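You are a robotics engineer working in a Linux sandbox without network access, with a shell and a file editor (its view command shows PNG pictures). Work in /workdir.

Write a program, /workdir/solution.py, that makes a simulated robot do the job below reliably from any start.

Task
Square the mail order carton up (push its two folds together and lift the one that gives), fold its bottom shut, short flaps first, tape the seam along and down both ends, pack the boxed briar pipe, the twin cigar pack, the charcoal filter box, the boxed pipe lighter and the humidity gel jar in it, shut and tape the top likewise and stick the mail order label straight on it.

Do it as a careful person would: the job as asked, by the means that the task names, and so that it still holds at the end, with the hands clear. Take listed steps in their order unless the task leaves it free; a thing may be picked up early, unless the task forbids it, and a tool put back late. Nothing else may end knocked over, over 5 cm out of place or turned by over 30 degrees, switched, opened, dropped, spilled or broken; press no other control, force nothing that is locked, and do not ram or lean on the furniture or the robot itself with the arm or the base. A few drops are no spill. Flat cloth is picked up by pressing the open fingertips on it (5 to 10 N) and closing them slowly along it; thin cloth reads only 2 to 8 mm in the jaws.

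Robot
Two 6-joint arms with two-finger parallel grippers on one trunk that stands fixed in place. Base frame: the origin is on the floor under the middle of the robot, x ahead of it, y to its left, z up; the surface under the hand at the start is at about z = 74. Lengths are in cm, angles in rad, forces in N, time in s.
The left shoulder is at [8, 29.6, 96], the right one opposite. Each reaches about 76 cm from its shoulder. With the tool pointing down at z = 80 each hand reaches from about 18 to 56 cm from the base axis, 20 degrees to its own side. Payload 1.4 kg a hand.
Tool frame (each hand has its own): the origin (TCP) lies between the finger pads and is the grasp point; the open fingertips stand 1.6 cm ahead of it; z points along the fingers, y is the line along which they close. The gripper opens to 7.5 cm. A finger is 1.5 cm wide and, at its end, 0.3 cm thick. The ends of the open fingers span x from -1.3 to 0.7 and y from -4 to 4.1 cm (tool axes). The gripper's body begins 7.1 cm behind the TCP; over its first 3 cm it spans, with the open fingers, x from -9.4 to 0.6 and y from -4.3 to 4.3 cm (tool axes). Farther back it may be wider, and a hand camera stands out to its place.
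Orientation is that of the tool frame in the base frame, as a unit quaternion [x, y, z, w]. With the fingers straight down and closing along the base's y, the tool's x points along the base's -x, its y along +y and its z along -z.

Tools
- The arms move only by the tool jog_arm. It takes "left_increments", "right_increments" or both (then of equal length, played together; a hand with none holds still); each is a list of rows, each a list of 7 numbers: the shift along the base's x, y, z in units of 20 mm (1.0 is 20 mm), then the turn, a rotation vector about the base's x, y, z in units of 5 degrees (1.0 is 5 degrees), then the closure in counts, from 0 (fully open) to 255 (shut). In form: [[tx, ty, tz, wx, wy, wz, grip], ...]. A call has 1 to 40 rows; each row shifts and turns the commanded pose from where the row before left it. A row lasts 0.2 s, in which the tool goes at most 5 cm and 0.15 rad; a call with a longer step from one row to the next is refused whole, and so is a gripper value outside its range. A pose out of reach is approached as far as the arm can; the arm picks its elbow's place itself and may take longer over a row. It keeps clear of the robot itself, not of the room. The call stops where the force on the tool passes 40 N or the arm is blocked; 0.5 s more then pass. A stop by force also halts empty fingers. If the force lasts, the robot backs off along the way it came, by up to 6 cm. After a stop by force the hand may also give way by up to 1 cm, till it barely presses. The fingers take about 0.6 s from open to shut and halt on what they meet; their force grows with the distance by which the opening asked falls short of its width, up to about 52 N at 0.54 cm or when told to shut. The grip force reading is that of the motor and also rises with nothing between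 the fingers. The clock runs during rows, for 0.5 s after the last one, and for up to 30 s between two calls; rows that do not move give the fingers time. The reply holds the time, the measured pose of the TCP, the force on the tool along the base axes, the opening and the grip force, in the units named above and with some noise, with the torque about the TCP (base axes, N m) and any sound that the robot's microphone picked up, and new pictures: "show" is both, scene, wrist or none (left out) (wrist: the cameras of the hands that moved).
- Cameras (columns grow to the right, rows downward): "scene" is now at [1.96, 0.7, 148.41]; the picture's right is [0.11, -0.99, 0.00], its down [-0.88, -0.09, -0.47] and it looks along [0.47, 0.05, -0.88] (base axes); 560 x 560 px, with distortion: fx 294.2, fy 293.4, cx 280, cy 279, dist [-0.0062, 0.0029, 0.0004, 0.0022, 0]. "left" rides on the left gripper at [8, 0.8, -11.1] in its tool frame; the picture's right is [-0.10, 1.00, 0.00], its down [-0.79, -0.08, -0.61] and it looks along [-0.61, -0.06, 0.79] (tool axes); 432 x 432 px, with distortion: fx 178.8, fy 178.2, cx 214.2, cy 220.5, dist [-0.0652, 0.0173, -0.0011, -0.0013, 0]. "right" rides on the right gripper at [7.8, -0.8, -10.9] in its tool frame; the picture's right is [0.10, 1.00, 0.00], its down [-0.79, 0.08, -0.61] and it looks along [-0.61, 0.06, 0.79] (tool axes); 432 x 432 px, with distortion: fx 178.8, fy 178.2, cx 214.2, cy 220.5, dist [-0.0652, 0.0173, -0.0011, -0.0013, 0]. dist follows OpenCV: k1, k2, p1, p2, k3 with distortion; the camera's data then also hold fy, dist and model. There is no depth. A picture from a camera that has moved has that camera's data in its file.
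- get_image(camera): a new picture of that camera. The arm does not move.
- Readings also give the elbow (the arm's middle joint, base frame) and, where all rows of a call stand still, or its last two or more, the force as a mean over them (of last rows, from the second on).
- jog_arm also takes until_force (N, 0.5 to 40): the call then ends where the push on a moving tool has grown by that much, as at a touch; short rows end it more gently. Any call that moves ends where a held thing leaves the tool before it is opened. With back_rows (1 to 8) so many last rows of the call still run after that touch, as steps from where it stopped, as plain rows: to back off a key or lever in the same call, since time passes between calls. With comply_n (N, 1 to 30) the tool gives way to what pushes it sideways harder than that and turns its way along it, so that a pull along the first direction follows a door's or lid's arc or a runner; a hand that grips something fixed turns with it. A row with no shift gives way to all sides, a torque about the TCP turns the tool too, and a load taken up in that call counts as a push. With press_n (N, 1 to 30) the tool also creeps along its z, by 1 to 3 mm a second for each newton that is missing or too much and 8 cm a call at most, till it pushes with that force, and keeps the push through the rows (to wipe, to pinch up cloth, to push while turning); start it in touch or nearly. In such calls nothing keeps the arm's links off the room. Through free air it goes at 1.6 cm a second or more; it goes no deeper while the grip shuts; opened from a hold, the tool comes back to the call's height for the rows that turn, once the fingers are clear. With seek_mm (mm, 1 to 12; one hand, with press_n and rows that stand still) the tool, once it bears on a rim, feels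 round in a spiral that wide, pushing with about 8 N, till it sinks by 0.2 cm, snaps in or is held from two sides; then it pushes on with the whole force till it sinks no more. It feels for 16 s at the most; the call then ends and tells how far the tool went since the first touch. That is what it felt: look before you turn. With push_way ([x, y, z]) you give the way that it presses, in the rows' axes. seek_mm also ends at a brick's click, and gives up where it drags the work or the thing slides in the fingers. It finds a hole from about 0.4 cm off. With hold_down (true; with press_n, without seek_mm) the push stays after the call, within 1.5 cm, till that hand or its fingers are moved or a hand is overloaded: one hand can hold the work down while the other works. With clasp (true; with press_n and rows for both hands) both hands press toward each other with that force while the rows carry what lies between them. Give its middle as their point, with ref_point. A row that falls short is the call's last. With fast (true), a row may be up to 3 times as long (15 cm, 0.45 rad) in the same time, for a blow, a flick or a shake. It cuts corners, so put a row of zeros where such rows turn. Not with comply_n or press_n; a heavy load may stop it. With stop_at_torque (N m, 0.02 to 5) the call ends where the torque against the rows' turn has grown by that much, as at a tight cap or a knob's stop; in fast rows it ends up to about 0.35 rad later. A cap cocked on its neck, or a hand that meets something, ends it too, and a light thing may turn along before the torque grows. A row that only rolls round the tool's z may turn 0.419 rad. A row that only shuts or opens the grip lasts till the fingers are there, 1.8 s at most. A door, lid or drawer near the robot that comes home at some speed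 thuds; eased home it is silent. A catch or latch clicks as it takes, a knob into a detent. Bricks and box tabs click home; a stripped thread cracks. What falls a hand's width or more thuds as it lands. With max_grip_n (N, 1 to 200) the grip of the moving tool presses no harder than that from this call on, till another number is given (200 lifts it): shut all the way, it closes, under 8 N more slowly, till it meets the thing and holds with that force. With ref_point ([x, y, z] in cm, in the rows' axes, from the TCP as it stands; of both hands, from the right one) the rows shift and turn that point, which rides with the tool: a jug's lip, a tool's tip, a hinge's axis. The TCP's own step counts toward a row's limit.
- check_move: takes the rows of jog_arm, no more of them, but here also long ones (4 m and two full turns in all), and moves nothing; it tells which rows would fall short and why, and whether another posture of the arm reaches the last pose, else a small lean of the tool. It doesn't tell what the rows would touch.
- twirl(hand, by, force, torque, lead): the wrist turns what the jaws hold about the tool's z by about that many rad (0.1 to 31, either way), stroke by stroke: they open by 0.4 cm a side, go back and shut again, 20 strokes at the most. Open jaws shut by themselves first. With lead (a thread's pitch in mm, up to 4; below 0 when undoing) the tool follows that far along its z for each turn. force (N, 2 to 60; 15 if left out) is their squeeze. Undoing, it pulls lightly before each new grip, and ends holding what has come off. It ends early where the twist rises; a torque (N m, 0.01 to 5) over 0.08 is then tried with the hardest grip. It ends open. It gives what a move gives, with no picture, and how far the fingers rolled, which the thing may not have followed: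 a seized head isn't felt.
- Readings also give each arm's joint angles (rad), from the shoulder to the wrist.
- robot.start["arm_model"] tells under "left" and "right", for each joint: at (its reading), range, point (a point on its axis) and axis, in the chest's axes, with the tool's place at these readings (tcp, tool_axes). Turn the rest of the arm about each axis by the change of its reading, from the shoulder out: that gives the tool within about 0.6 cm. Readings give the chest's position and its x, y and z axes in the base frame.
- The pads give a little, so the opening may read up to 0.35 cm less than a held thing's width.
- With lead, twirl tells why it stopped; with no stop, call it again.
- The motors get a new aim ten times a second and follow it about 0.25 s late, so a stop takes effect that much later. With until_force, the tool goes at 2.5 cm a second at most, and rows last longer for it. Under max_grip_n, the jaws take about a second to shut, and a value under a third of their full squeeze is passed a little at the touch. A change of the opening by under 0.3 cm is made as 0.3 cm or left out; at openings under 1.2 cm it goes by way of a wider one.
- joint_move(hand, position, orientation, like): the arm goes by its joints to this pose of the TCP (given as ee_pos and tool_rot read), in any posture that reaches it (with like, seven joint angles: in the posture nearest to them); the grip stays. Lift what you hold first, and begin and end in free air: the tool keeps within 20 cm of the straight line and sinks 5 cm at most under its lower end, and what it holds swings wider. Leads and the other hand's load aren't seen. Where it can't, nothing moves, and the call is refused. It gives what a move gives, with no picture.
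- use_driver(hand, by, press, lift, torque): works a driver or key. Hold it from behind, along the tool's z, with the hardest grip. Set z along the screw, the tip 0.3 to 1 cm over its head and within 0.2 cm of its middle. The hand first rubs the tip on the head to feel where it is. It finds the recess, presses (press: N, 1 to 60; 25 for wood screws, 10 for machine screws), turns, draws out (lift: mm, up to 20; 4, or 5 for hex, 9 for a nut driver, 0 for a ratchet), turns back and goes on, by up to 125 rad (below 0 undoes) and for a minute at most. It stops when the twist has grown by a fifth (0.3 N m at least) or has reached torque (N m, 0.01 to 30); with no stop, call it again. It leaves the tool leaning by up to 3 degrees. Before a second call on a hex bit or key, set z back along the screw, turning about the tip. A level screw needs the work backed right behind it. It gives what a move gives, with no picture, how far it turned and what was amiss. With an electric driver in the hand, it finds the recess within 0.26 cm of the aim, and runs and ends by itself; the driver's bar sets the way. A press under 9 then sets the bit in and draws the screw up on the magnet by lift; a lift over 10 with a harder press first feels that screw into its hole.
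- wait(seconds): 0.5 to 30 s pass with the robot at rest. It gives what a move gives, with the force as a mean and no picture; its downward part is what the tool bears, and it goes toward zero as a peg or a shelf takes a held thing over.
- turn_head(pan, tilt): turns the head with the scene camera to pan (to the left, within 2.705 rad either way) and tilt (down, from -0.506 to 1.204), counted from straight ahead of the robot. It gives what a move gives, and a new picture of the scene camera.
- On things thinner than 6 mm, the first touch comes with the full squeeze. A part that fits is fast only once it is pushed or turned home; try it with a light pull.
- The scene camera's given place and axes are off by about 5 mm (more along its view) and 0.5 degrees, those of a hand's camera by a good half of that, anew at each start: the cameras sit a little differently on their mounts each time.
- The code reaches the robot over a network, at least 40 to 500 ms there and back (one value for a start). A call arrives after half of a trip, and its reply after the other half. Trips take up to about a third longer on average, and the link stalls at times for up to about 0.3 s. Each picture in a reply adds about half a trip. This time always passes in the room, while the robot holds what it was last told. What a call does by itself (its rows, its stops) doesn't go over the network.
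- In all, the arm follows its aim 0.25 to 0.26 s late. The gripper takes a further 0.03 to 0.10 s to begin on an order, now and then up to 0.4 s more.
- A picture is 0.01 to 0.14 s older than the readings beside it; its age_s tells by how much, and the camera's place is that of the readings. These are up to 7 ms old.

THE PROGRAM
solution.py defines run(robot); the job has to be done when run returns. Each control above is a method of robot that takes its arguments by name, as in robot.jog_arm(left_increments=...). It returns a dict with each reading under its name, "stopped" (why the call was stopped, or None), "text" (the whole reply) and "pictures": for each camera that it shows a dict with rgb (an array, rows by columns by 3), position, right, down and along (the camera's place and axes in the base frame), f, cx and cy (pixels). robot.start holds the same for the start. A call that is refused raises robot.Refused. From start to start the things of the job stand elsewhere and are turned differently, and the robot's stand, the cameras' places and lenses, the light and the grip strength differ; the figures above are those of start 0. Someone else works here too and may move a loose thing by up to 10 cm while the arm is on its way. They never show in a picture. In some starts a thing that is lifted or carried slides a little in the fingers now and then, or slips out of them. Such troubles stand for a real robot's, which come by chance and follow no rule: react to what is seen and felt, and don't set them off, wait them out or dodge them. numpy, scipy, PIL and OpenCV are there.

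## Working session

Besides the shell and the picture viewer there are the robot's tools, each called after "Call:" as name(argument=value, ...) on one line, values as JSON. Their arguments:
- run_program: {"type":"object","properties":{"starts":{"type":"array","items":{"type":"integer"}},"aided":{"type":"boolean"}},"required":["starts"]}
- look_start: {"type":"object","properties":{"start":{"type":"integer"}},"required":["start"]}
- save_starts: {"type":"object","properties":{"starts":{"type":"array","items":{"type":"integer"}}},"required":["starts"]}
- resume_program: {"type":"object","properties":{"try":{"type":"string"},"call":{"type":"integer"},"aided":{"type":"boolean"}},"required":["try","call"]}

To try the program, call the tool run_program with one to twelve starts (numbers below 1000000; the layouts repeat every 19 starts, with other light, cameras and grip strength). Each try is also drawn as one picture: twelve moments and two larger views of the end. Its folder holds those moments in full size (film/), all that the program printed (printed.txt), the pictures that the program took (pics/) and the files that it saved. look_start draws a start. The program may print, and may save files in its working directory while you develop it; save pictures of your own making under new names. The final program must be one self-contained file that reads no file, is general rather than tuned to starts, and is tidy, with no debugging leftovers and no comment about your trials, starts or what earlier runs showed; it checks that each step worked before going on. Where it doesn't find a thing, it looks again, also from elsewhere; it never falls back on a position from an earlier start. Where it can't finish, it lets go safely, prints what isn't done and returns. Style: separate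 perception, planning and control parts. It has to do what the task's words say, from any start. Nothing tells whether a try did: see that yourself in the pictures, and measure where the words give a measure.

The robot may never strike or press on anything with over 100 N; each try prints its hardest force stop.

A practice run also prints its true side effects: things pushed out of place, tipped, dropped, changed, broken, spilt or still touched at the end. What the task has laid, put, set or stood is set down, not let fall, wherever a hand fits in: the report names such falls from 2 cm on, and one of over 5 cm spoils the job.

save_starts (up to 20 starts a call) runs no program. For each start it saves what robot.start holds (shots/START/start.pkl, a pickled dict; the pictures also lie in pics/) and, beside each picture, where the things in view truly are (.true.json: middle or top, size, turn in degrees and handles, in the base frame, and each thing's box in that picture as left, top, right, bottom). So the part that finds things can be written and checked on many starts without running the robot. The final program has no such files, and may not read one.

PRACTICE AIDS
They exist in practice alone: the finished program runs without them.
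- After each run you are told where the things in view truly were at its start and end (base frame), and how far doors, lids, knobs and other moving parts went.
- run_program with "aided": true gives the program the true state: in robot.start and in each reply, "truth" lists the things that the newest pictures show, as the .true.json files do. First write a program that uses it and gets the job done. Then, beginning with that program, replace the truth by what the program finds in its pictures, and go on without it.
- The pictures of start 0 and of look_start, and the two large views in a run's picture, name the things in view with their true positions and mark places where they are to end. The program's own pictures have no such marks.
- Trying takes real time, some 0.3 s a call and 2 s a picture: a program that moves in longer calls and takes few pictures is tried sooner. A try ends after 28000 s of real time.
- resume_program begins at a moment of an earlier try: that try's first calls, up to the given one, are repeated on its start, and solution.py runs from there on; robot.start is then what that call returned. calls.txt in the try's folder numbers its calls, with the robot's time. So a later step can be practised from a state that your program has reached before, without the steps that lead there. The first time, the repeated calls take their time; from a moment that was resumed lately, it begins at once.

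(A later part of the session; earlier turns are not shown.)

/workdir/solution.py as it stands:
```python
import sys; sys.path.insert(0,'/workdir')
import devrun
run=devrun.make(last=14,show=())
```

```bash
cd /workdir && ls && wc -l src/*.py && cat mk.sh && diff -r src src_086 && echo same
```

```text
__pycache__
body.pkl
calq.pkl
cam.py
dev.py
devrun.py
dry.py
dry.txt
dv.py
e.py
ed.py
end.sh
fitgun.py
fitk.py
from.sh
hand.py
idf.py
idf2.py
idf3.py
kin.py
kv.py
lay.py
lg.sh
lib.py
m.py
mk.sh
mont.py
o.sh
ov.py
pics
pr.sh
probe.pkl
rd.py
rp.py
runs
s10.py
s11.py
s12.py
s13.py
s14.py
s2.py
s3.py
s4.py
s5.py
s6.py
s7.py
s8.py
s9.py
scenes.pkl
search1.py
shots
solution.py
src
src_069
src_072
src_077
src_086
start0
t.py
t1.py
t2.py
t3.py
t4.py
t5.py
t6.py
t7.py
t8.py
t9.py
tc.py
tc2.py
tc3.pkl
tc3.py
tcal.py
tch.py
tconf.py
tcost.py
tdraw.py
tdry.py
tf.py
tfind.py
tg.py
tg2.py
tg3.py
tgap.py
tl.py
tlay.py
tmv.py
tp.py
tp.sh
tplan.py
tq.py
tready.py
tshot.py
tstage.py
tsurv.py
tv.py
tw.py
twhy.py
v
worlds.pkl
wr.pkl
wr.py
   156 src/10_geometry.py
   168 src/15_arm.py
   244 src/20_vision.py
   186 src/25_things.py
    76 src/30_calibration.py
   169 src/35_world.py
   195 src/40_planning.py
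   336 src/45_gestures.py
   261 src/50_layout.py
   241 src/60_control.py
   244 src/70_skills.py
   436 src/80_job.py
  2712 total
#!/bin/bash
printf "import sys; sys.path.insert(0,'/workdir')\nimport devrun\nrun=devrun.make($1)\n" > /workdir/solution.py
same
```

```bash
cd /workdir && cat src/10_geometry.py src/15_arm.py src/20_vision.py
```

```text
"""Erects a mail order carton, tapes it, packs five goods, closes it and labels it.

Parts: geometry and arm model, perception, planning, control, and the job's steps.
Lengths are in cm, forces in N, joint angles in rad and all other angles in degrees.
"""
import collections
import contextlib
import copy
import functools
import itertools
import re
from dataclasses import dataclass, field, replace

import cv2
import numpy as np
from scipy.optimize import lsq_linear
from scipy.sparse.csgraph import dijkstra
from scipy.spatial import cKDTree
from scipy.spatial.distance import cdist
from scipy.spatial.transform import Rotation

# ======================================================================================
# Geometry
# ======================================================================================

X, Y, Z = np.eye(3)
ZERO = np.zeros(3)
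DOWN = np.diag([-1.0, 1.0, -1.0])
TABLE_Z = 74.0


def sind(angle):
    return np.sin(np.radians(angle))


def cosd(angle):
    return np.cos(np.radians(angle))


def wrap(angle, period=360.0):
    return (angle + period / 2) % period - period / 2


def norm(vector):
    return np.linalg.norm(vector, axis=-1)


def unit(vector):
    return np.asarray(vector, float) / norm(vector)[..., None]


def heading(vector):
    return float(np.degrees(np.arctan2(vector[1], vector[0])))


def turn(axis, radians):
    """Rotation matrices about one unit axis, for one angle or an array of them."""
    x, y, z = axis
    cross = np.array([[0, -z, y], [z, 0, -x], [-y, x, 0]], float)
    angle = np.asarray(radians, float)[..., None, None]
    return np.eye(3) + np.sin(angle) * cross + (1 - np.cos(angle)) * (cross @ cross)


def rot_x(angle):
    return turn(X, np.radians(angle))


def rot_y(angle):
    return turn(Y, np.radians(angle))


def rot_z(angle):
    return turn(Z, np.radians(angle))


def from_rotvec(vector):
    angle = norm(vector)
    return turn(vector / angle, angle) if angle > 1e-12 else np.eye(3)


def to_rotvec(matrix):
    return Rotation.from_matrix(matrix).as_rotvec()


def frame(z, x):
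    """Axes with the given z, and x as near to the given one as can be."""
    z = unit(z)
    x = unit(x - z * (z @ x))
    return np.c_[x, np.cross(z, x), z]


def corners(xs, ys, zs):
    return np.array(list(itertools.product(xs, ys, zs)), float)


def cylinder(x, y, radius, heights):
    return np.array([[x + radius * cosd(a), y + radius * sind(a), z]
                     for a in range(0, 360, 15) for z in heights])


@dataclass
class Place:
    """A level frame: x ahead, y to the left, at the table's height unless told otherwise."""
    x: float
    y: float
    yaw: float
    z: float = TABLE_Z

    def __iter__(self):
        return iter((self.x, self.y, self.yaw))

    @property
    def axes(self):
        return rot_z(self.yaw).T

    def at(self, ahead=0.0, left=0.0, up=0.0):
        return rot_z(self.yaw) @ (ahead, left, up) + (self.x, self.y, self.z)

    def sub(self, ahead=0.0, left=0.0, yaw=0.0, up=0.0):
        x, y, z = self.at(ahead, left, up)
        return Place(x, y, self.yaw + yaw, z)

    def toward(self, other, part):
        x, y, z = self.at() + part * (other.at() - self.at())
        return Place(x, y, self.yaw + part * wrap(other.yaw - self.yaw), z)

    def is_near(self, other, distance, angle, period=360.0):
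        return norm(self.at() - other.at()) < distance and abs(wrap(self.yaw - other.yaw, period)) < angle

    def local(self, points):
        return (points - self.at()) @ rot_z(self.yaw)

    def put(self, solids):
        rotation, origin = rot_z(self.yaw).T, self.at()
        return [solid @ rotation + origin for solid in solids]


def gaps(points, boxes):
    """Distance of points from the nearest of the boxes, which are given by their corners."""
    least = np.full(points.shape[:-1], 99.0)
    for box in boxes:
        edges = box[[4, 2, 1]] - box[0]
        beyond = np.abs((points - box.mean(0)) @ unit(edges).T) - norm(edges) / 2
        least = np.minimum(least, norm(np.maximum(beyond, 0)) + np.minimum(beyond.max(-1), 0))
    return least


def filled(boxes, step=2.0):
    """Points that fill boxes."""
    def fill(box):
        edges = box[[4, 2, 1]] - box[0]
        return box[0] + corners(*(np.linspace(0, 1, int(size / step) + 2) for size in norm(edges))) @ edges

    return np.vstack([fill(box) for box in boxes])


# ======================================================================================
# Arm model
# ======================================================================================

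LEFT, RIGHT = "left", "right"
SIDE = {LEFT: 1.0, RIGHT: -1.0}
TIP = np.array([0.0, 0.0, 1.6])
WIDE, SHUT = 7.5, 0.0
JOINT_LOW = np.array([-2.55, -1.5, 0.42, -1.52, 0.2, -2.04])
JOINT_HIGH = np.array([3.0, 2.03, 2.9, 1.52, 2.95, 2.04])
SERVO_STIFFNESS = np.array([80.0, 80.0, 80.0, 10.0, 10.0, 10.0])


@dataclass
class Aim:
    """The tool point `ref` is at `point` and pushes there with `force` and `moment`."""
    point: np.ndarray
    axes: np.ndarray
    opening: float = SHUT
    force: np.ndarray = field(default_factory=ZERO.copy)
    ref: np.ndarray = field(default_factory=TIP.copy)
    moment: np.ndarray = field(default_factory=ZERO.copy)

    @property
    def tcp(self):
        return self.point - self.axes @ self.ref

    def but(self, **changes):
        return replace(self, **changes)

    def moved(self, shift):
        return self.but(point=self.point + shift)

    def backed(self, distance):
        return self.moved(-distance * self.axes[:, 2])

    def put(self, place):
        """The aim in the base frame, if it is told in that of a place."""
        rotation = rot_z(place.yaw)
        return self.but(point=place.at(*self.point), axes=rotation @ self.axes,
                        force=rotation @ self.force, moment=rotation @ self.moment)

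    def relaxed(self):
        return self.but(force=ZERO, moment=ZERO)

    def about(self, ref):
        """The same aim, told for another tool point."""
        shift = self.axes @ np.subtract(ref, self.ref)
        return self.but(point=self.point + shift, ref=ref, moment=self.moment - np.cross(shift / 100, self.force))

    def time_to(self, other, speed):
        turned = np.degrees(norm(to_rotvec(other.axes @ self.axes.T)))
        return max(norm(self.about(other.ref).point - other.point) / speed, turned / 33, norm(other.force - self.force) / 20)

    def toward(self, other, part):
        start = self.about(other.ref)

        def blend(name):
            return getattr(start, name) * (1 - part) + getattr(other, name) * part

        axes = from_rotvec(to_rotvec(other.axes @ start.axes.T) * part) @ start.axes
        return other.but(point=blend("point"), axes=axes, force=blend("force"), moment=blend("moment"))


@functools.lru_cache(maxsize=None)
def hand_balls(side, opening):
    """Balls (x, y, z, radius) that fill the gripper and its camera, in tool axes."""
    balls = [(8.1, 0.8 * side, -12.1, 2.0)]
    balls += [(x, 0, -12.1, 0.9) for x in (0, 1.8, 3.6, 5.4)]
    balls += [(-4.4, 0, z, 3.1) for z in (-10.5, -14, -17)]
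    balls += [(x, y, -8.1, 1.1) for x in (-8.5, -6.4, -4.4, -2.4, -0.3) for y in (-3.3, 3.3)]
    balls += [(x, y, -8.1, 1.1) for x in (-8.5, -0.3) for y in (-1.1, 1.1)]
    for z, heel in ((1.4, -1.0), (0.4, -2.0), (-0.8, -3.2), (-2.2, -4.5), (-3.9, -6.2), (-6.1, -9.4)):
        radius = min(0.15 + 0.135 * (1.6 - z), 1.1)
        for x in np.linspace(0.65 - radius, heel + radius, 2 + int(-heel / 4)):
            balls += [(x, s * (opening / 2 + radius), z, radius) for s in (-1, 1)]
    return np.array(balls)


class Arm:
    """Kinematics of one arm, whose true joint angles are its readings plus offsets."""

    LINKS = np.array([[0, 0, 0], [2, 0, 0], [0, 0, 26.4], [-6, 0, 24.5], [0, 0, 7.4], [0, 0, 0]])

    def __init__(self, hand, offsets=np.zeros(6), shift=ZERO):
        self.hand, self.side, self.offsets, self.shift = hand, SIDE[hand], offsets, shift
        self.shoulder = np.array([6.0, 30.0 * self.side, 96.0]) + shift
        self.low, self.high = JOINT_LOW + offsets, JOINT_HIGH + offsets

    def shrinkage(self, line):
        """The share by which the line from shoulder to wrist is shorter: a stretched arm loses its shift."""
        gain = unit(line) @ self.shift + 0.5 * self.shift.any()
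        return np.interp(norm(line), (44, 48.5, 51), (0, 0.3, 0.85)) * gain / norm(line)

    def chain(self, joints):
        """TCP, tool axes, joint places and joint axes, for one posture or an array of them."""
        rotation = np.broadcast_to(np.eye(3), joints.shape[:-1] + (3, 3))
        point, points, axes = self.shoulder, [], []
        for k, axis in enumerate((-self.side * Z, Y, Y, Y, -self.side * X, Y)):
            point = point + rotation @ self.LINKS[k]
            if k == 3:
                point = point - (point - points[1]) * self.shrinkage(point - points[1])[..., None]
            points.append(point)
            axes.append(rotation @ axis)
            rotation = rotation @ turn(axis, joints[..., k])
        tcp = point + rotation @ np.array([4.4, -16.63 * self.side, 0])
        return tcp, rotation @ rot_x(90 * self.side), np.stack(points, -2), np.stack(axes, -2)

    def posture(self, tcp, axes):
        """Joint angles for tool poses, and how far (rad) they are inside their ranges."""
        wrist = tcp - 4.4 * axes[..., 0] - 16.63 * axes[..., 2] - self.shoulder
        azimuth = np.arctan2(wrist[..., 1], wrist[..., 0])
        local = turn(Z, -azimuth) @ axes
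        pitch = (np.arctan2(local[..., 0, 2], local[..., 2, 2]) + 1.25) % (2 * np.pi) - 1.25
        out = norm(wrist[..., :2]) - 2 - 7.4 * np.sin(pitch)
        up = wrist[..., 2] - 7.4 * np.cos(pitch)
        line = wanted = np.stack([out * np.cos(azimuth), out * np.sin(azimuth), up], -1)
        for _ in range(3):
            line = wanted / (1 - self.shrinkage(line))[..., None]
        upper, fore = 26.4, np.hypot(6, 24.5)
        stretch = (norm(line) ** 2 - upper ** 2 - fore ** 2) / (2 * upper * fore)
        bend = np.arccos(np.clip(stretch, -1, 1))
        lift = np.arctan2(out, up) - np.arctan2(fore * np.sin(bend), upper + fore * np.cos(bend))
        elbow = bend + np.arctan2(6, 24.5)
        across = np.cos(pitch)[..., None] * local[..., 0, :] - np.sin(pitch)[..., None] * local[..., 2, :]
        joints = np.stack([-self.side * azimuth, lift, elbow, pitch - lift - elbow,
                           np.arccos(np.clip(-self.side * local[..., 1, 2], -1, 1)),
                           self.side * np.arctan2(across[..., 1], across[..., 0])], -1)
        return joints, self.margin(joints) - np.maximum(np.abs(stretch) - 1, 0)

    def margin(self, joints):
        return np.minimum(joints - self.low, self.high - joints).min(-1)

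    def strain(self, joints, point, force, moment=ZERO):
        """How far (rad) the joints have to be told beyond their places to give a push."""
        _, _, points, axes = self.chain(joints)
        torques = np.cross((point[..., None, :] - points) / 100, force[..., None, :]) + moment[..., None, :]
        return (torques * axes).sum(-1) / SERVO_STIFFNESS

    def reach(self, aim):
        """Joint angles for an aim; at a joint's end the tool leans, but keeps its point."""
        joints, _ = self.posture(aim.tcp, aim.axes)
        strain = self.strain(joints, aim.point, aim.force, aim.moment)
        low, high = self.low - np.minimum(strain, 0), self.high - np.maximum(strain, 0)
        if np.all((joints >= low) & (joints <= high)):
            return joints
        for _ in range(6):
            joints = np.clip(joints, low, high)
            tcp, tool, points, axes = self.chain(joints)
            point = tcp + tool @ aim.ref
            miss = np.r_[aim.point - point, 1.5 * to_rotvec(aim.axes @ tool.T)]
            slopes = np.vstack([np.cross(axes, point - points).T, 1.5 * axes.T])
            bounds = np.maximum(low - joints, -0.25), np.minimum(high - joints, 0.25)
            joints = joints + lsq_linear(slopes, miss, bounds, method="bvls").x
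        return joints

    def balls(self, joints, opening, cargo=()):
        """Centres and radii of balls that fill the arm, the hand and its cargo."""
        tcp, tool, points, axes = self.chain(joints)
        hand = np.vstack([hand_balls(self.side, round(opening, 1)), np.reshape(cargo, (-1, 4))])
        shoulder, elbow, pitch, wrist = (points[..., k, :] for k in (1, 2, 3, 4))
        links = [(wrist + self.side * k * axes[..., 4, :], 3.4) for k in (0, 3.5, 6.5)] + [(pitch, 4.2)]
        links += [(elbow + k * (pitch - elbow), 3.9) for k in (0, 0.2, 0.4, 0.6, 0.8)]
        links += [(shoulder + k * (elbow - shoulder), 4.3) for k in (0.5, 0.75)]
        centres = [np.stack([link[0] for link in links], -2), tcp[..., None, :] + hand[:, :3] @ tool.swapaxes(-1, -2)]
        return np.concatenate(centres, -2), np.r_[[link[1] for link in links], hand[:, 3]]


# ======================================================================================
# Perception: pictures and outline fitting
# ======================================================================================

# Ranges of hue, saturation and brightness, with the table's white as 1.
COLOURS = {
    "card": ((18, 48), (0.27, 1), (0.06, 9)),
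    "red": ((-20, 14), (0.42, 1), (0.07, 9)),
    "gun": ((-20, 44), (0.5, 1), (0.15, 9)),
    "yellow": ((41, 66), (0.52, 1), (0.35, 9)),
    "green": ((68, 160), (0.25, 1), (0.06, 9)),
    "blue": ((205, 240), (0.15, 1), (0.12, 9)),
    "cream": ((-20, 62), (0.06, 0.6), (0.3, 9)),
    "ivory": ((-20, 62), (0.065, 0.31), (0.3, 9)),
    "print": ((-20, 25), (0.12, 1), (0.15, 9)),
    "dark": ((-60, 300), (0, 0.55), (0, 0.58)),
    "white": ((-60, 300), (0, 0.2), (0.58, 9)),
}

LETTERED = "red", "green", "blue", "yellow", "ivory"


class View:
    """A picture, balanced to the white of the room, with the camera that took it."""

    def __init__(self, picture):
        self.position = np.array(picture["position"], float)
        self.axes = frame(np.array(picture["along"], float), np.array(picture["right"], float))
        self.focal = np.array([picture["f"], picture.get("fy", picture["f"])], float)
        self.centre = np.array([picture["cx"], picture["cy"]], float)
        self.distortion = np.array(picture.get("dist", np.zeros(5)), float)
        rgb = np.asarray(picture["rgb"], np.float32)
        self.rgb = (rgb / self.white_of(rgb)).astype(np.float32)
        self.bleached = (rgb.max(-1) > 252) & (self.rgb.mean(-1) > 1)
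        self.light = self.rgb ** 2.2
        self.hsv = cv2.cvtColor(cv2.GaussianBlur(self.rgb, (0, 0), 0.6), cv2.COLOR_RGB2HSV)
        self.hidden = np.zeros(rgb.shape[:2], np.float32)
        self.masks = {}

    @staticmethod
    def white_of(rgb):
        pixels = rgb[::3, ::3].reshape(-1, 3) + 1
        level = pixels.mean(1)
        tint = np.log(pixels / level[:, None])
        bright = (level > np.percentile(level, 60)) & (pixels.max(1) < 255)
        cast = ZERO
        for radius in (0.25, 0.1, 0.05):
            near = bright & (norm(tint - cast) < radius)
            cast = np.median(tint[near], 0) if near.any() else cast
        return np.exp(cast + (0.012, 0, -0.012)) * np.percentile(level, 92)

    def seen_from(self, position, axes):
        other = copy.copy(self)
        other.position, other.axes = position, axes
        return other

    def brush(self, radius):
        """A square of pixels that reaches about so far on the table."""
        return np.ones((2 * int(radius * self.focal[0] / max(self.position[2] - TABLE_Z, 15)) + 1,) * 2)

    def mask(self, colour):
        """Where a colour shows. Round its red print, ivory may be bleached by the light."""
        if colour not in self.masks:
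            hue = (self.hsv[..., 0] + 60) % 360 - 60
            inside = np.ones_like(hue)
            for values, (low, high) in zip((hue, self.hsv[..., 1], self.hsv[..., 2]), COLOURS[colour]):
                inside *= (values >= low) & (values <= high)
            if colour == "ivory":
                inside = np.maximum(inside, self.bleached * cv2.dilate(self.mask("print"), self.brush(1.7)))
            self.masks[colour] = cv2.morphologyEx(inside, cv2.MORPH_CLOSE, self.brush(0.45 * (colour in LETTERED)))
        return self.masks[colour]

    def project(self, points):
        """Pixels of points; those far out of the field of view land outside the picture."""
        local = (points - self.position) @ self.axes
        depth = np.maximum(local[..., 2], 0.5 * norm(local[..., :2]) + 1e-6)
        x, y = local[..., 0] / depth, local[..., 1] / depth
        k1, k2, p1, p2, k3 = self.distortion
        r = x * x + y * y
        gain = 1 + r * (k1 + r * (k2 + r * k3))
        bent = np.stack([x * gain + 2 * p1 * x * y + p2 * (r + 2 * x * x),
                         y * gain + 2 * p2 * x * y + p1 * (r + 2 * y * y)], -1)
        return bent * self.focal + self.centre

    def on_level(self, pixels, z):
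        """Where the rays through pixels meet the height z."""
        flat = (np.asarray(pixels, float).reshape(-1, 1, 2) - self.centre) / self.focal
        flat = cv2.undistortPoints(flat, np.eye(3), self.distortion).reshape(-1, 2)
        rays = np.c_[flat, np.ones(len(flat))] @ self.axes.T
        return self.position + rays * (z - self.position[2]) / np.minimum(rays[:, 2:], -1e-3)

    @staticmethod
    def sample(image, pixels, outside=0.0):
        grid = np.asarray(pixels, np.float32)
        values = cv2.remap(image, grid.reshape(len(grid), -1, 2), None, cv2.INTER_LINEAR,
                           borderMode=cv2.BORDER_CONSTANT, borderValue=outside)
        return values.reshape(grid.shape[:-1] + image.shape[2:])

    def silhouette(self, solids, border=0):
        image = np.zeros_like(self.hidden)
        for solid in solids:
            cv2.fillConvexPoly(image, cv2.convexHull(np.int32(8 * self.project(solid))), 1, shift=3)
        return cv2.dilate(image, np.ones((2 * border + 1,) * 2))

    def without(self, solids, border=0):
        """The view with all that lies behind the solids marked as hidden."""
        other = copy.copy(self)
        other.hidden = np.maximum(self.hidden, self.silhouette(solids, border))
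        return other

    def without_clutter(self, boxes, thing, colour):
        """Hides the boxes that stand before a thing, and of those behind it what has its colour."""
        rays = np.linspace(self.position, np.vstack(thing), 70)[:-2]
        other = self.without([box for box in boxes if gaps(rays, [box]).min() < 1 and box[:, 2].max() > TABLE_Z + 2])
        alike = self.silhouette(boxes) * self.mask(colour) * (1 - self.silhouette(thing, 2))
        other.hidden = np.maximum(other.hidden, cv2.dilate(alike, np.ones((5, 5))))
        return other

    def without_balls(self, centres, radii):
        rays = centres - self.position
        front = (rays @ self.axes[:, 2] > 1) & (norm(rays) > 1.3 * radii)
        ring = cylinder(0, 0, 1, (0,))[::2]
        return self.without([self.position + ray + radius * ring @ frame(ray, self.axes[:, 0]).T
                             for ray, radius in zip(rays[front], radii[front])], 2)

    def visible(self, pixels):
        return self.sample(self.hidden, pixels, outside=1.0) < 0.01

    def share(self, colour, points):
        """The share of the visible points that show a colour; NaN if few are visible."""
        pixels = self.project(points)
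        seen = self.visible(pixels)
        return float(self.sample(self.mask(colour), pixels)[seen].mean()) if seen.mean() > 0.3 else np.nan


class Outline:
    """Points on the silhouette of convex solids, matched to the edges of a colour in a view."""

    def __init__(self, view, solids, colour, reach):
        self.first, self.second, self.part = self.trace(view, solids)
        self.count = 0
        self.normals = self.targets = np.zeros((0, 2))
        if len(self.part):
            self.match(view, solids, colour, reach)

    @staticmethod
    def trace(view, solids):
        def flatten(points):
            rays = points - view.position
            return rays[:, :2] / np.maximum(-rays[:, 2:], 0.5)

        vertices = np.vstack(solids)
        flat = flatten(vertices)
        first, second, part, hulls, offset = [], [], [], [], 0
        for solid in solids:
            hull = offset + cv2.convexHull(flat[offset:offset + len(solid)].astype(np.float32),
                                           returnPoints=False)[:, 0]
            offset += len(solid)
            hulls.append(flat[hull])
            for i, j in zip(hull, np.roll(hull, -1)):
                length = norm(vertices[i] - vertices[j])
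                count = int(np.clip(length / 0.8 + 0.5, 0, 60))
                first += [i] * count
                second += [j] * count
                part += list((np.arange(count) + 0.5) / max(count, 1))
        first, second, part = np.array(first, int), np.array(second, int), np.array(part)[:, None]
        along = flat[second] - flat[first] + 1e-9
        beside = flatten(vertices[first] * (1 - part) + vertices[second] * part)
        free = np.ones(len(part), bool)
        for step in (0.004, 0.02):
            probes = beside + step * unit(along[:, ::-1] * (1, -1))
            for hull in hulls[:len(hulls) * (len(hulls) > 1)]:
                edges, rays = np.roll(hull, -1, 0) - hull, probes[:, None] - hull
                free &= ~(edges[:, 0] * rays[..., 1] > edges[:, 1] * rays[..., 0]).all(1)
        return first[free], second[free], part[free]

    def pixels(self, view, solids, shift=0.0):
        vertices, part = np.vstack(solids), self.part + shift
        return view.project(vertices[self.first] * (1 - part) + vertices[self.second] * part)

    def match(self, view, solids, colour, reach):
        pixels = self.pixels(view, solids)
        along = unit(self.pixels(view, solids, 1e-3) - pixels + 1e-12)
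        normals = along[:, ::-1] * (-1, 1)
        steps = np.arange(-reach - 3, reach + 3.1, 0.5)
        lines = pixels[:, None] + steps[:, None] * normals[:, None]
        shades = sum(view.sample(view.light, lines + k * along[:, None]) for k in (-1, 0, 1)) / 3
        inside, seen = view.sample(view.mask(colour), lines), view.visible(lines)

        def at(values, k):
            return values[:, 6 + k:len(steps) - 6 + k]

        def slope(k):
            return norm(at(shades, k + 1) + at(shades, k + 2) - at(shades, k - 1) - at(shades, k - 2))

        before, peak, after = slope(-1), slope(0), slope(1)
        border = np.maximum(at(inside, -3), at(inside, -5)) * (1 - at(inside, 5))
        score = np.sqrt(peak) * (border > 0.5) * (peak >= before) * (peak >= after)
        score *= at(seen, -5) * at(seen, 5) * np.exp(-0.5 * (steps[6:-6] / reach) ** 2)
        best = np.arange(len(pixels)), score.argmax(1)
        fine = 0.25 * (after - before)[best] / ((2 * peak - after - before)[best] + 1e-6)
        found = score[best] > 0.3
        self.count = int(view.visible(pixels).sum())
        self.targets = (pixels + (steps[6:-6][best[1]] + fine)[:, None] * normals)[found]
        self.normals = normals[found]
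        self.first, self.second, self.part = self.first[found], self.second[found], self.part[found]

    def misses(self, view, solids):
        return ((self.pixels(view, solids) - self.targets) * self.normals).sum(1)


@dataclass
class Fit:
    values: np.ndarray
    support: float
    spread: np.ndarray


def fit_outlines(model, guess, doubt, reaches=(12, 8, 5, 3, 2, 2), prior=None):
    """Fits the values of model(values) -> [(view, solids, colour)] to the views' edges.

    The fit's support is the share of the visible outline that lies on an edge.
    """
    values, doubt = np.array(guess, float), np.array(doubt, float)
    prior = values.copy() if prior is None else prior
    for reach in reaches:
        outlines = [Outline(*term, reach) for term in model(values)]

        def misses(trial):
            return np.concatenate([line.misses(*term[:2]) for line, term in zip(outlines, model(trial))])

        miss = misses(values)
        slopes = np.stack([(misses(values + step) - miss) / 1e-3 for step in 1e-3 * np.diag(doubt)], 1)
        change, scale = np.zeros(len(values)), max(0.25 * reach, 0.5)
        for widen in (3, 2, 1.5, 1, 1):
            weights = 1 / (1 + ((miss + slopes @ change) / (scale * widen)) ** 2) ** 2 / (2 * scale) ** 2
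            normal = slopes.T @ (slopes * weights[:, None]) + np.eye(len(values))
            change = -np.linalg.solve(normal, slopes.T @ (weights * miss) + (values - prior) / doubt)
        values += change * doubt
    hits = (np.abs(misses(values)) < 1.2).sum()
    return Fit(values, hits / max(sum(line.count for line in outlines), 12),
               np.sqrt(np.diag(np.linalg.inv(normal))) * doubt)
```

```bash
cd /workdir && cat src/25_things.py src/30_calibration.py src/35_world.py
```

```text
# ======================================================================================
# Perception: the things of the job
# ======================================================================================

LENGTH, WIDTH, WALL, FLAP, BOARD = 25.0, 17.0, 10.1, 8.6, 0.35
TABLE_SIZE, TABLE_RIM = np.array([70.0, 130.0]), 1.4
LABEL_LENGTH, LABEL_WIDTH, FEEDER_HEIGHT = 11.4, 7.6, 7.5
PLATE = corners((-20, 15), (-42, 42), (87.5, 89))
TRUNK = [corners((-20, 16.5), (-43, 43), (70, 90)), corners((-7, -0.3), (-3.5, 3.5), (90, 150)),
         corners((1, 11), (25, 35), (90, 98)), corners((1, 11), (-35, -25), (90, 98))]
TABLE_TOP = corners(*[(-half, half) for half in TABLE_SIZE / 2 - TABLE_RIM], (0,))
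LABEL = corners((-LABEL_LENGTH / 2, LABEL_LENGTH / 2), (-LABEL_WIDTH / 2, LABEL_WIDTH / 2), (0,))
PIPE, CIGARS, FILTERS, LIGHTER, JAR = GOODS = "pipe box", "cigar pack", "filter box", "lighter box", "gel jar"
FLAT, GUN, FEEDER, LEAFLET = "flat carton", "tape gun", "label feeder", "leaflet"


def tube_solids(shear=90.0, upper=(0, 0, 0, 0), lower=(0, 0, 0, 0)):
    """The carton's boards about its middle, the tube along z and the long walls along y.

    The flaps' bends are listed for the near, right, far and left wall.
    """
    skew = WIDTH / 2 * np.array([sind(shear), -cosd(shear), 0])
    folds = [LENGTH / 2 * a * Y + b * skew for a, b in ((1, -1), (-1, -1), (-1, 1), (1, 1))]
    solids = []
    for k in range(4):
        start, end = folds[k], folds[(k + 1) % 4]
        along, length = unit(end - start), norm(end - start)
        out = np.array([along[1], -along[0], 0])
        solids.append(start + corners((0, length), (0, BOARD), (-WALL / 2, WALL / 2)) @ [along, out, Z])
        for up, bend in ((Z, upper[k]), (-Z, lower[k])):
            hinge = start + BOARD / 2 * out + (WALL / 2 - 0.4 * (k % 2)) * up
            axes = [along, cosd(bend) * out + sind(bend) * up, cosd(bend) * up - sind(bend) * out]
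            solids.append(hinge + corners((0.3, length - 0.3), (-BOARD / 2, BOARD / 2), (0, FLAP)) @ axes)
    return solids


def lying_solids(shear, upper=(0, 0, 0, 0), lower=(0, 0, 0, 0)):
    """The carton lying on its near wall, about that wall's middle, its upper flaps toward -x."""
    lift = np.array([0, -WIDTH / 2 * cosd(shear), BOARD + WIDTH / 2 * sind(shear)])
    return [solid @ rot_y(-90).T + lift for solid in tube_solids(shear, upper, lower)]


def probes(xs, ys, zs, gap=1.0):
    """Points on a box's top, and pairs of points round it of which one shows what is beside it."""
    def spread(span, inset):
        return np.linspace(span[0] + inset, span[1] - inset, 5)

    ring = [(x, y) for x in spread(xs, gap) for y in (ys[0] - gap, ys[1] + gap)]
    ring += [(x, y) for y in spread(ys, gap) for x in (xs[0] - gap, xs[1] + gap)]
    return (corners(spread(xs, gap / 2), spread(ys, gap / 2), zs[1:]),
            np.array([[(x, y, z) for z in zs] for x, y in ring]))


@dataclass
class Shape:
    """How a thing looks: solids of one colour, its bounds and the probes that find it."""
    colour: str
    solids: list
    bounds: list
    inside: np.ndarray
    outside: np.ndarray
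    period: float = 360.0
    step: float = 1.0

    @property
    def size(self):
        return np.ptp(np.vstack(self.bounds), axis=0)

    @classmethod
    def box(cls, colour, length, width, height, **changes):
        spans = (-length / 2, length / 2), (-width / 2, width / 2), (0, height)
        return replace(cls(colour, [corners(*spans)], [corners(*spans)], *probes(*spans), 180.0), **changes)

    @classmethod
    def flat_carton(cls):
        spans = (-13.6, 13.6), (-LENGTH / 2 - WIDTH, LENGTH / 2), (0, 1.2)
        sheets = list(np.reshape(lying_solids(2.2), (4, -1, 3)))
        return cls("card", sheets, [corners(*spans)], *probes(*spans, gap=2.0), 180.0, 2.0)

    @classmethod
    def gun(cls):
        handle = (-15.3, -3.6), (-2.65, -0.65), (1.4, 4.4)
        bounds = [corners(*handle), corners((-1.8, 9), (-4.5, 6.3), (0, 5.8)), corners((9, 15.4), (-6.3, -2), (0, 5.8))]
        inside, outside = probes(*handle, gap=1.4)
        return cls("gun", [cylinder(3.6, 0.9, 5.4, (0.5, 5.3)), corners(*handle)], bounds,
                   np.vstack([inside, cylinder(3.6, 0.9, 4.6, (5.3,))]),
                   np.vstack([outside, cylinder(3.6, 0.9, 6.6, (0, 5.3)).reshape(-1, 2, 3)]))

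    @classmethod
    def feeder(cls):
        """About the middle of the label, which hangs over the feeder's front."""
        body = (-2.3, 8.5), (-5.8, 5.8), (0, FEEDER_HEIGHT)
        margins = np.vstack([corners((0, 2, 4, 6), (-4.8, 4.8), body[2][1:]), corners((7,), (-4, 0, 4), body[2][1:])])
        paper = corners((-1, 1, 3, 4.8), (-3, 0, 3), body[2][1:] * 2).reshape(-1, 2, 3)
        return cls("dark", [corners(*body)], [corners((-5.7, 8.5), (-6, 6), body[2])], margins,
                   np.vstack([paper, probes(*body, gap=1.5)[1]]), 180.0)

    @classmethod
    def leaflet(cls):
        """It leans back and shows three rows of brown drawings."""
        drawings = [(23, y) for y in (15.5, 5.2, -5.2, -15.5)] + [(14, y) for y in (15.3, 5, -5)] + [(6.5, 10), (6.5, -10)]
        blanks = [(up, y) for up in (23, 14) for y in (10.3, 0, -10.3)] + [(14, -15.5), (6, 0), (6, 18), (6, -18)]
        blanks += [(19, y) for y in (15.5, 5.2, -5.2, -15.5)] + [(10, 12), (10, -12), (0.5, 10), (0.5, -10)]

        def on_face(spots):
            return np.array([[(up * sind(25) - 9.6, y + aside, up * cosd(25)) for aside in (-1, 1)] for up, y in spots])

        sheet = corners((0, 6), (-21, 21), (0, 29.5)) @ rot_y(25).T - 9.6 * X
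        return cls("cream", [sheet[:4]], [sheet], on_face(drawings).reshape(-1, 3), on_face(blanks), 45.0)


SHAPES = {
    FLAT: Shape.flat_carton(),
    GUN: Shape.gun(),
    FEEDER: Shape.feeder(),
    PIPE: Shape.box("green", 14.0, 4.8, 3.8),
    JAR: Shape.box("yellow", 4.9, 4.9, 3.9, solids=[cylinder(0, 0, 2.45, (2.9, 3.9))], period=10.0),
    FILTERS: Shape.box("blue", 7.0, 4.5, 3.5),
    LIGHTER: Shape.box("red", 6.5, 4.2, 2.8),
    LEAFLET: Shape.leaflet(),
    CIGARS: Shape.box("ivory", 14.0, 4.4, 2.6),
}


def outline_terms(view, name, place):
    terms = [(view, place.put(SHAPES[name].solids), SHAPES[name].colour)]
    return terms + [(view, place.put([LABEL + FEEDER_HEIGHT * Z]), "white")] * (name == FEEDER)


def find_table(view):
    """The table by its white top and its thin wooden rim."""
    def boxed(image, grow):
        return cv2.boxFilter(image, -1, tuple(int(size) + grow for size in TABLE_SIZE[::-1]), normalize=False,
                             borderType=cv2.BORDER_CONSTANT)

    xs, ys = np.meshgrid(np.arange(-20, 125.0), np.arange(-125, 125.0), indexing="ij")
    guesses = []
    for yaw in np.arange(-60, 60, 1.5):
        points = np.stack([xs, ys, 0 * xs + TABLE_Z], -1) @ rot_z(yaw).T
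        pixels = view.project(points)
        wood, white = (view.sample(view.mask(colour) * (1 - view.hidden), pixels) for colour in ("cream", "white"))
        rim = cv2.morphologyEx(wood, cv2.MORPH_TOPHAT, np.ones((5, 5))) * cv2.dilate(white, np.ones((5, 5)))
        scores = boxed(rim, 3) - boxed(rim, -5) + 0.03 * boxed(white, -3)
        guesses.append((scores.max(), *points.reshape(-1, 3)[scores.argmax(), :2], yaw))
    fit = fit_outlines(lambda values: [(view, Place(*values).put([TABLE_TOP]), "white")], (*max(guesses)[1:], TABLE_Z), (3, 3, 3, 1))
    return Place(*fit.values[:3]) if fit.support > 0.35 else None


def find_thing(view, name, table, known=(), near=None):
    """The rough place of a thing. Searches the table, or the surroundings of `near`, but not what the known solids cover."""
    shape = SHAPES[name]
    free = 1 - view.without(known).hidden
    evidence = (2 * view.mask(shape.colour) - 1) * free - 0.3 * (1 - free)
    spots, = table.put([corners(*(np.arange(-half, half, shape.step) for half in TABLE_SIZE / 2 - 2), (0,))])
    if near is not None:
        spots = spots[norm(spots - near.at()) < 16] + (near.z - TABLE_Z) * Z

    def seen(points, yaw):
        places = spots[:, None] + points.reshape(-1, 3) @ rot_z(yaw).T
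        return view.sample(evidence, view.project(places), -0.3).reshape(len(spots), *points.shape[:-1])

    spots = spots[np.argsort(-seen(shape.inside, table.yaw).mean(1))[:400]]
    yaws = table.yaw + np.arange(-shape.period / 2, shape.period / 2, 7.5)
    scores = np.array([seen(shape.inside, yaw).mean(1) - seen(shape.outside, yaw).min(2).mean(1) for yaw in yaws]) / 2
    turned, spot = np.unravel_index(scores.argmax(), scores.shape)
    return Place(*spots[spot, :2], yaws[turned], spots[spot, 2]) if scores.max() > 0.35 else None


def fit_thing(views, name, guess, others):
    """The place of a thing that lies within about 2 cm of the guess, among other boxes. A small box may lie crosswise."""
    def model(values):
        return [term for view in views for term in outline_terms(view, name, Place(*values, guess.z))]

    shape = SHAPES[name]
    views = [view.without_clutter(others, guess.put(shape.bounds), shape.colour) for view in views]
    widest = min(2 * view.focal[0] / norm(view.position - guess.at()) for view in views)
    reaches = [reach for reach in (18, 13, 9) if reach < widest] + [6, 4, 3, 2, 2]
    fit = fit_outlines(model, [*guess], (2, 2, 15), reaches)
    if name in (FILTERS, LIGHTER):
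        crosswise = fit_outlines(model, [*guess.sub(yaw=90)], (2, 2, 15), reaches)
        fit = crosswise if crosswise.support > fit.support + 0.05 else fit
    place = Place(*fit.values, guess.z)
    coloured = name in (FLAT, *GOODS) and any(view.share(shape.colour, *place.put([shape.inside])) > 0.85 for view in views)
    return place if fit.support > (0.2 if coloured else 0.45) and fit.spread[:2].max() < 0.6 else None


# ======================================================================================
# Perception: calibration of the cameras and arms
# ======================================================================================

HEAD_DOUBT = (0.5, 0.5, 0.9, 0.5, 0.5, 0.5)
JOINT_DOUBT, SHIFT_DOUBT, MOUNT_DOUBT = (0.2, 0.25, 0.25, 2.5, 2.5, 2.5), (0.1,) * 3, (0.25, 0.25, 0.4, 0.28, 0.28, 0.28)
ARM_DOUBT = JOINT_DOUBT + SHIFT_DOUBT + MOUNT_DOUBT


def corrected(view, errors):
    """The view with its camera shifted and turned, both in the camera's own axes."""
    return view.seen_from(view.position + view.axes @ errors[:3], view.axes @ from_rotvec(np.radians(errors[3:])))


@functools.lru_cache(maxsize=None)
def middle_postures(hand):
    arm = Arm(hand)
    joints, _ = arm.posture(arm.shoulder + rot_z(np.array([-30, 0, 30])) @ (36, 0, -11), np.array([DOWN] * 3))
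    return joints, arm.chain(joints)[0].mean(0)


def calibrated_arm(hand, errors):
    """The readings are right on average in the middle of the arm's range; the wrist is off."""
    offsets = np.radians(errors[:6] + 0.31 * errors[4] * np.eye(6)[0])
    joints, middle = middle_postures(hand)
    return Arm(hand, offsets, middle - Arm(hand).chain(joints + offsets)[0].mean(0) + errors[6:9])


@dataclass
class Sight:
    """A picture of a hand's camera, with the joint readings that go with it."""
    hand: str
    view: View
    joints: np.ndarray

    def corrected(self, errors):
        arm = calibrated_arm(self.hand, errors)
        read_tcp, read_axes, _, _ = Arm(self.hand).chain(self.joints)
        tcp, axes, _, _ = arm.chain(self.joints + arm.offsets)
        change = axes @ read_axes.T
        view = self.view.seen_from(tcp + change @ (self.view.position - read_tcp), change @ self.view.axes)
        return corrected(view, errors[9:])


def calibrate(scene, sights, places):
    """Finds the errors that make all cameras agree about where the things lie.

    Gives the errors by camera, or None if the views could not be matched.
    """
    def shown(view):
        return [name for name in places if name == FLAT or view.visible(view.project(places[name].at()[None])).all()]

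    def terms(view, names, spots):
        return [term for name in names for term in outline_terms(view, name, spots[name])]

    def hand_terms(hand, errors, spots):
        return [term for sight in sights if sight.hand == hand
                for term in terms(sight.corrected(errors), shown(sight.view), spots)]

    def all_terms(values):
        spots = {name: Place(*spot) for name, spot in zip(places, values[36:].reshape(-1, 3))}
        return (terms(corrected(scene, values[:6]), places, spots) + hand_terms(LEFT, values[6:21], spots)
                + hand_terms(RIGHT, values[21:36], spots))

    loose = JOINT_DOUBT + (0.7,) * 3
    rough = [fit_outlines(lambda values: hand_terms(hand, np.r_[values, np.zeros(6)], places),
                          np.zeros(9), loose, (30, 22, 15, 10, 7, 5)) for hand in SIDE]
    spots = np.ravel([[*place] for place in places.values()])
    guess = np.r_[np.zeros(6), rough[0].values, np.zeros(6), rough[1].values, np.zeros(6), spots]
    fit = fit_outlines(all_terms, guess, HEAD_DOUBT + ARM_DOUBT * 2 + (3, 3, 5) * len(places), (5, 4, 3, 2),
                       prior=np.r_[np.zeros(36), spots])
    if min(part.support for part in rough) < 0.15 or fit.support < 0.45:
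        return None
    return {"scene": fit.values[:6], LEFT: fit.values[6:21], RIGHT: fit.values[21:36]}


# ======================================================================================
# Perception: keeping track of the carton and the other things
# ======================================================================================

@dataclass
class Carton:
    """The opened carton. It stands or lies; `upper` are the flaps that point up or to the robot."""
    place: Place
    lying: bool = False
    shear: float = 90.0
    upper: tuple = (0, 0, 0, 0)
    lower: tuple = (0, 0, 0, 0)

    @property
    def height(self):
        return WALL + (FLAP if self.lower[1] < 45 else BOARD / 2)

    @property
    def rim(self):
        """The frame at the height of the upper hinges, in the middle of the carton once it is square."""
        return self.place.sub(WIDTH / 2 * (sind(self.shear) - 1), -WIDTH / 2 * cosd(self.shear), up=self.height)

    @property
    def solids(self):
        if self.lying:
            return self.place.put(lying_solids(self.shear, self.upper, self.lower))
        return self.place.sub(up=self.height - WALL / 2).put(tube_solids(self.shear, self.upper, self.lower))

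    def but(self, **changes):
        return replace(self, **changes)

    def under(self, place):
        """The carton that stands with its rim's frame over a place."""
        return self.but(place=place.sub(WIDTH / 2 * (1 - sind(self.shear)), WIDTH / 2 * cosd(self.shear)), lying=False)


def fit_carton(views, guess, loose):
    """Fits place and bends to the outline; `loose` is how far (degrees) the shear may be off."""
    def carton(values):
        sway = values[8] * np.array([1, 0, -1, 0])
        return guess.but(place=Place(*values[:3]), shear=values[3], upper=tuple(values[4:8]),
                         lower=tuple(guess.lower + sway))

    bends = [0.5 if bend > 87 else 6 for bend in guess.upper]
    fit = fit_outlines(lambda values: [(view, carton(values).solids, "card") for view in views],
                       [*guess.place, guess.shear, *guess.upper, 0], [2, 2, 6, loose, *bends, 3], (14, 10, 7, 5, 3, 2, 2))
    return fit.support, carton(fit.values)


def overlay_carton(view, guess, loose, table):
    """Shifts, turns and shears the guess until its silhouette covers the most card."""
    room = view.silhouette(table.put([np.vstack([TABLE_TOP, TABLE_TOP + 25 * Z])]))
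    evidence = cv2.pyrDown((2 * view.mask("card") * room - 1) * (1 - view.hidden))
    middle = guess.place.at(up=guess.height / 2)
    pixel = view.project(middle)
    reach = int(7 * view.focal[0] / norm(middle - view.position))
    trials = []
    for turned, shear in itertools.product(range(-30, 31, 6), np.arange(-(loose // 5), loose // 5 + 1) * 10):
        trial = guess.but(place=guess.place.sub(yaw=turned), shear=max(guess.shear + shear, 3))
        scores = cv2.matchTemplate(np.pad(evidence, reach), cv2.pyrDown(view.silhouette(trial.solids)), cv2.TM_CCORR)
        _, score, _, spot = cv2.minMaxLoc(scores)
        x, y, _ = view.on_level(pixel + 2 * (np.array(spot) - reach), middle[2])[0]
        trials.append((score, trial.but(place=Place(x, y, trial.place.yaw))))
    return max(trials, key=lambda trial: trial[0])[1]


class World:
    """Where the table, the carton and the other things were last seen."""

    def __init__(self):
        self.errors = {"scene": np.zeros(6), LEFT: np.zeros(15), RIGHT: np.zeros(15)}
        self.table = None
        self.carton = None
        self.places = {}

    @property
    def boards(self):
        return self.carton.solids if self.carton else []

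    def solids(self, but=()):
        solids = [solid for name, place in self.places.items() if name not in but for solid in place.put(SHAPES[name].solids)]
        return solids + self.boards

    def bounds(self, but=()):
        return [box for name, place in self.places.items() if name not in but for box in place.put(SHAPES[name].bounds)]

    def obstacles(self, but=(), carton=False):
        """The loose things, the robot's trunk and whatever may stand beyond the table's edges."""
        depth, width = TABLE_SIZE / 2 + 10
        walls = [corners((depth, depth + 30), (-width, width), (-74, 100))]
        walls += [corners((10 - depth, depth), (side * width, side * (width + 30)), (-74, 100)) for side in (1, -1)]
        return self.bounds(but) + self.table.put(walls) + TRUNK + self.boards * carton

    def room_on_table(self, points):
        return (TABLE_SIZE / 2 - np.abs(self.table.local(points)[..., :2])).min(-1)

    def survey(self, scene, names):
        """Looks for things in the scene camera's view and tells which were not found."""
        self.table = self.table or find_table(scene)
        if self.table is None:
            return list(names)
        missing = []
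        for name in names:
            rests_on = [FLAT] if name in self.places and self.places[name].z > TABLE_Z else []
            for near in [self.places[name], None] if name in self.places else [None]:
                place = find_thing(scene, name, self.table, self.solids(but=(name, *rests_on)), near)
                if place and name != LEAFLET:
                    place = fit_thing([scene], name, place, self.bounds((name,)) + self.boards)
                if place:
                    self.places[name] = place
                    break
            else:
                missing.append(name)
        return missing

    def confirm(self, views, name):
        """Refines the place of a thing and tells whether it still lies there. For a good, the hand's view comes first."""
        for some in [views] * (name not in GOODS) + [[view] for view in views[::-1]]:
            place = fit_thing(some, name, self.places[name], self.bounds((name,)) + self.boards)
            if place:
                self.places[name] = place
                return True
        return False

    def follow_carton(self, views, loose=1.0, guesses=()):
        """Refines the carton's place and shape, also from other guesses, and tells whether it was found."""
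        def unobstructed(view):
            clutter = view.silhouette(self.bounds(), 1) * (1 - view.silhouette(self.carton.solids, 2))
            other = copy.copy(view)
            other.hidden = np.maximum(view.hidden, clutter * cv2.dilate(view.mask("card"), np.ones((3, 3))))
            return other

        views, guesses = [unobstructed(view) for view in views], (self.carton, *guesses)
        fits = [fit_carton(views, guess, loose) for guess in guesses]
        if len(fits) > 1 or fits[0][0] < 0.75:
            fits += [fit_carton(views, overlay_carton(views[0], guess, loose, self.table), loose) for guess in guesses]
        support, carton = max(fits, key=lambda fit: fit[0])
        if support > 0.45:
            self.carton = carton
        return support > 0.45


def shows_tape(view, rim):
    """Whether the seam has a stronger colour than the flaps beside it, all along."""
    def saturation(across, along):
        points, = rim.put([corners(across, along + np.array([-0.5, 0, 0.5]), (0.3,))])
        return np.median(view.sample(view.hsv, view.project(points))[:, 1])

    return all(saturation((-1, 0, 1), along) > saturation((-6, -5, 5, 6), along) + 0.06 for along in np.linspace(-10, 10, 9))


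def shows_inside(view, name, carton):
    """Whether a patch of a good's colour is seen through the carton's opening."""
    mouth = view.silhouette(carton.rim.put([corners((1 - WIDTH / 2, WIDTH / 2 - 1), (1 - LENGTH / 2, LENGTH / 2 - 1), (FLAP,))]))
    pixels = (view.mask(SHAPES[name].colour) * mouth * (1 - view.hidden)).sum()
    return pixels * (norm(view.position - carton.place.at()) / view.focal[0]) ** 2 > 14


def shows_label(view, place):
    return view.share("white", *place.put([corners(range(-2, 6), range(-3, 4), (0,))])) > 0.4


def fit_label(view, guess):
    """The place of the label on the carton, or None."""
    fit = fit_outlines(lambda values: [(view, Place(*values, guess.z).put([LABEL]), "white")], [*guess], (2, 2, 15), (6, 4, 3, 2, 2))
    place = Place(*fit.values, guess.z)
    return place if shows_label(view, place) else None
```

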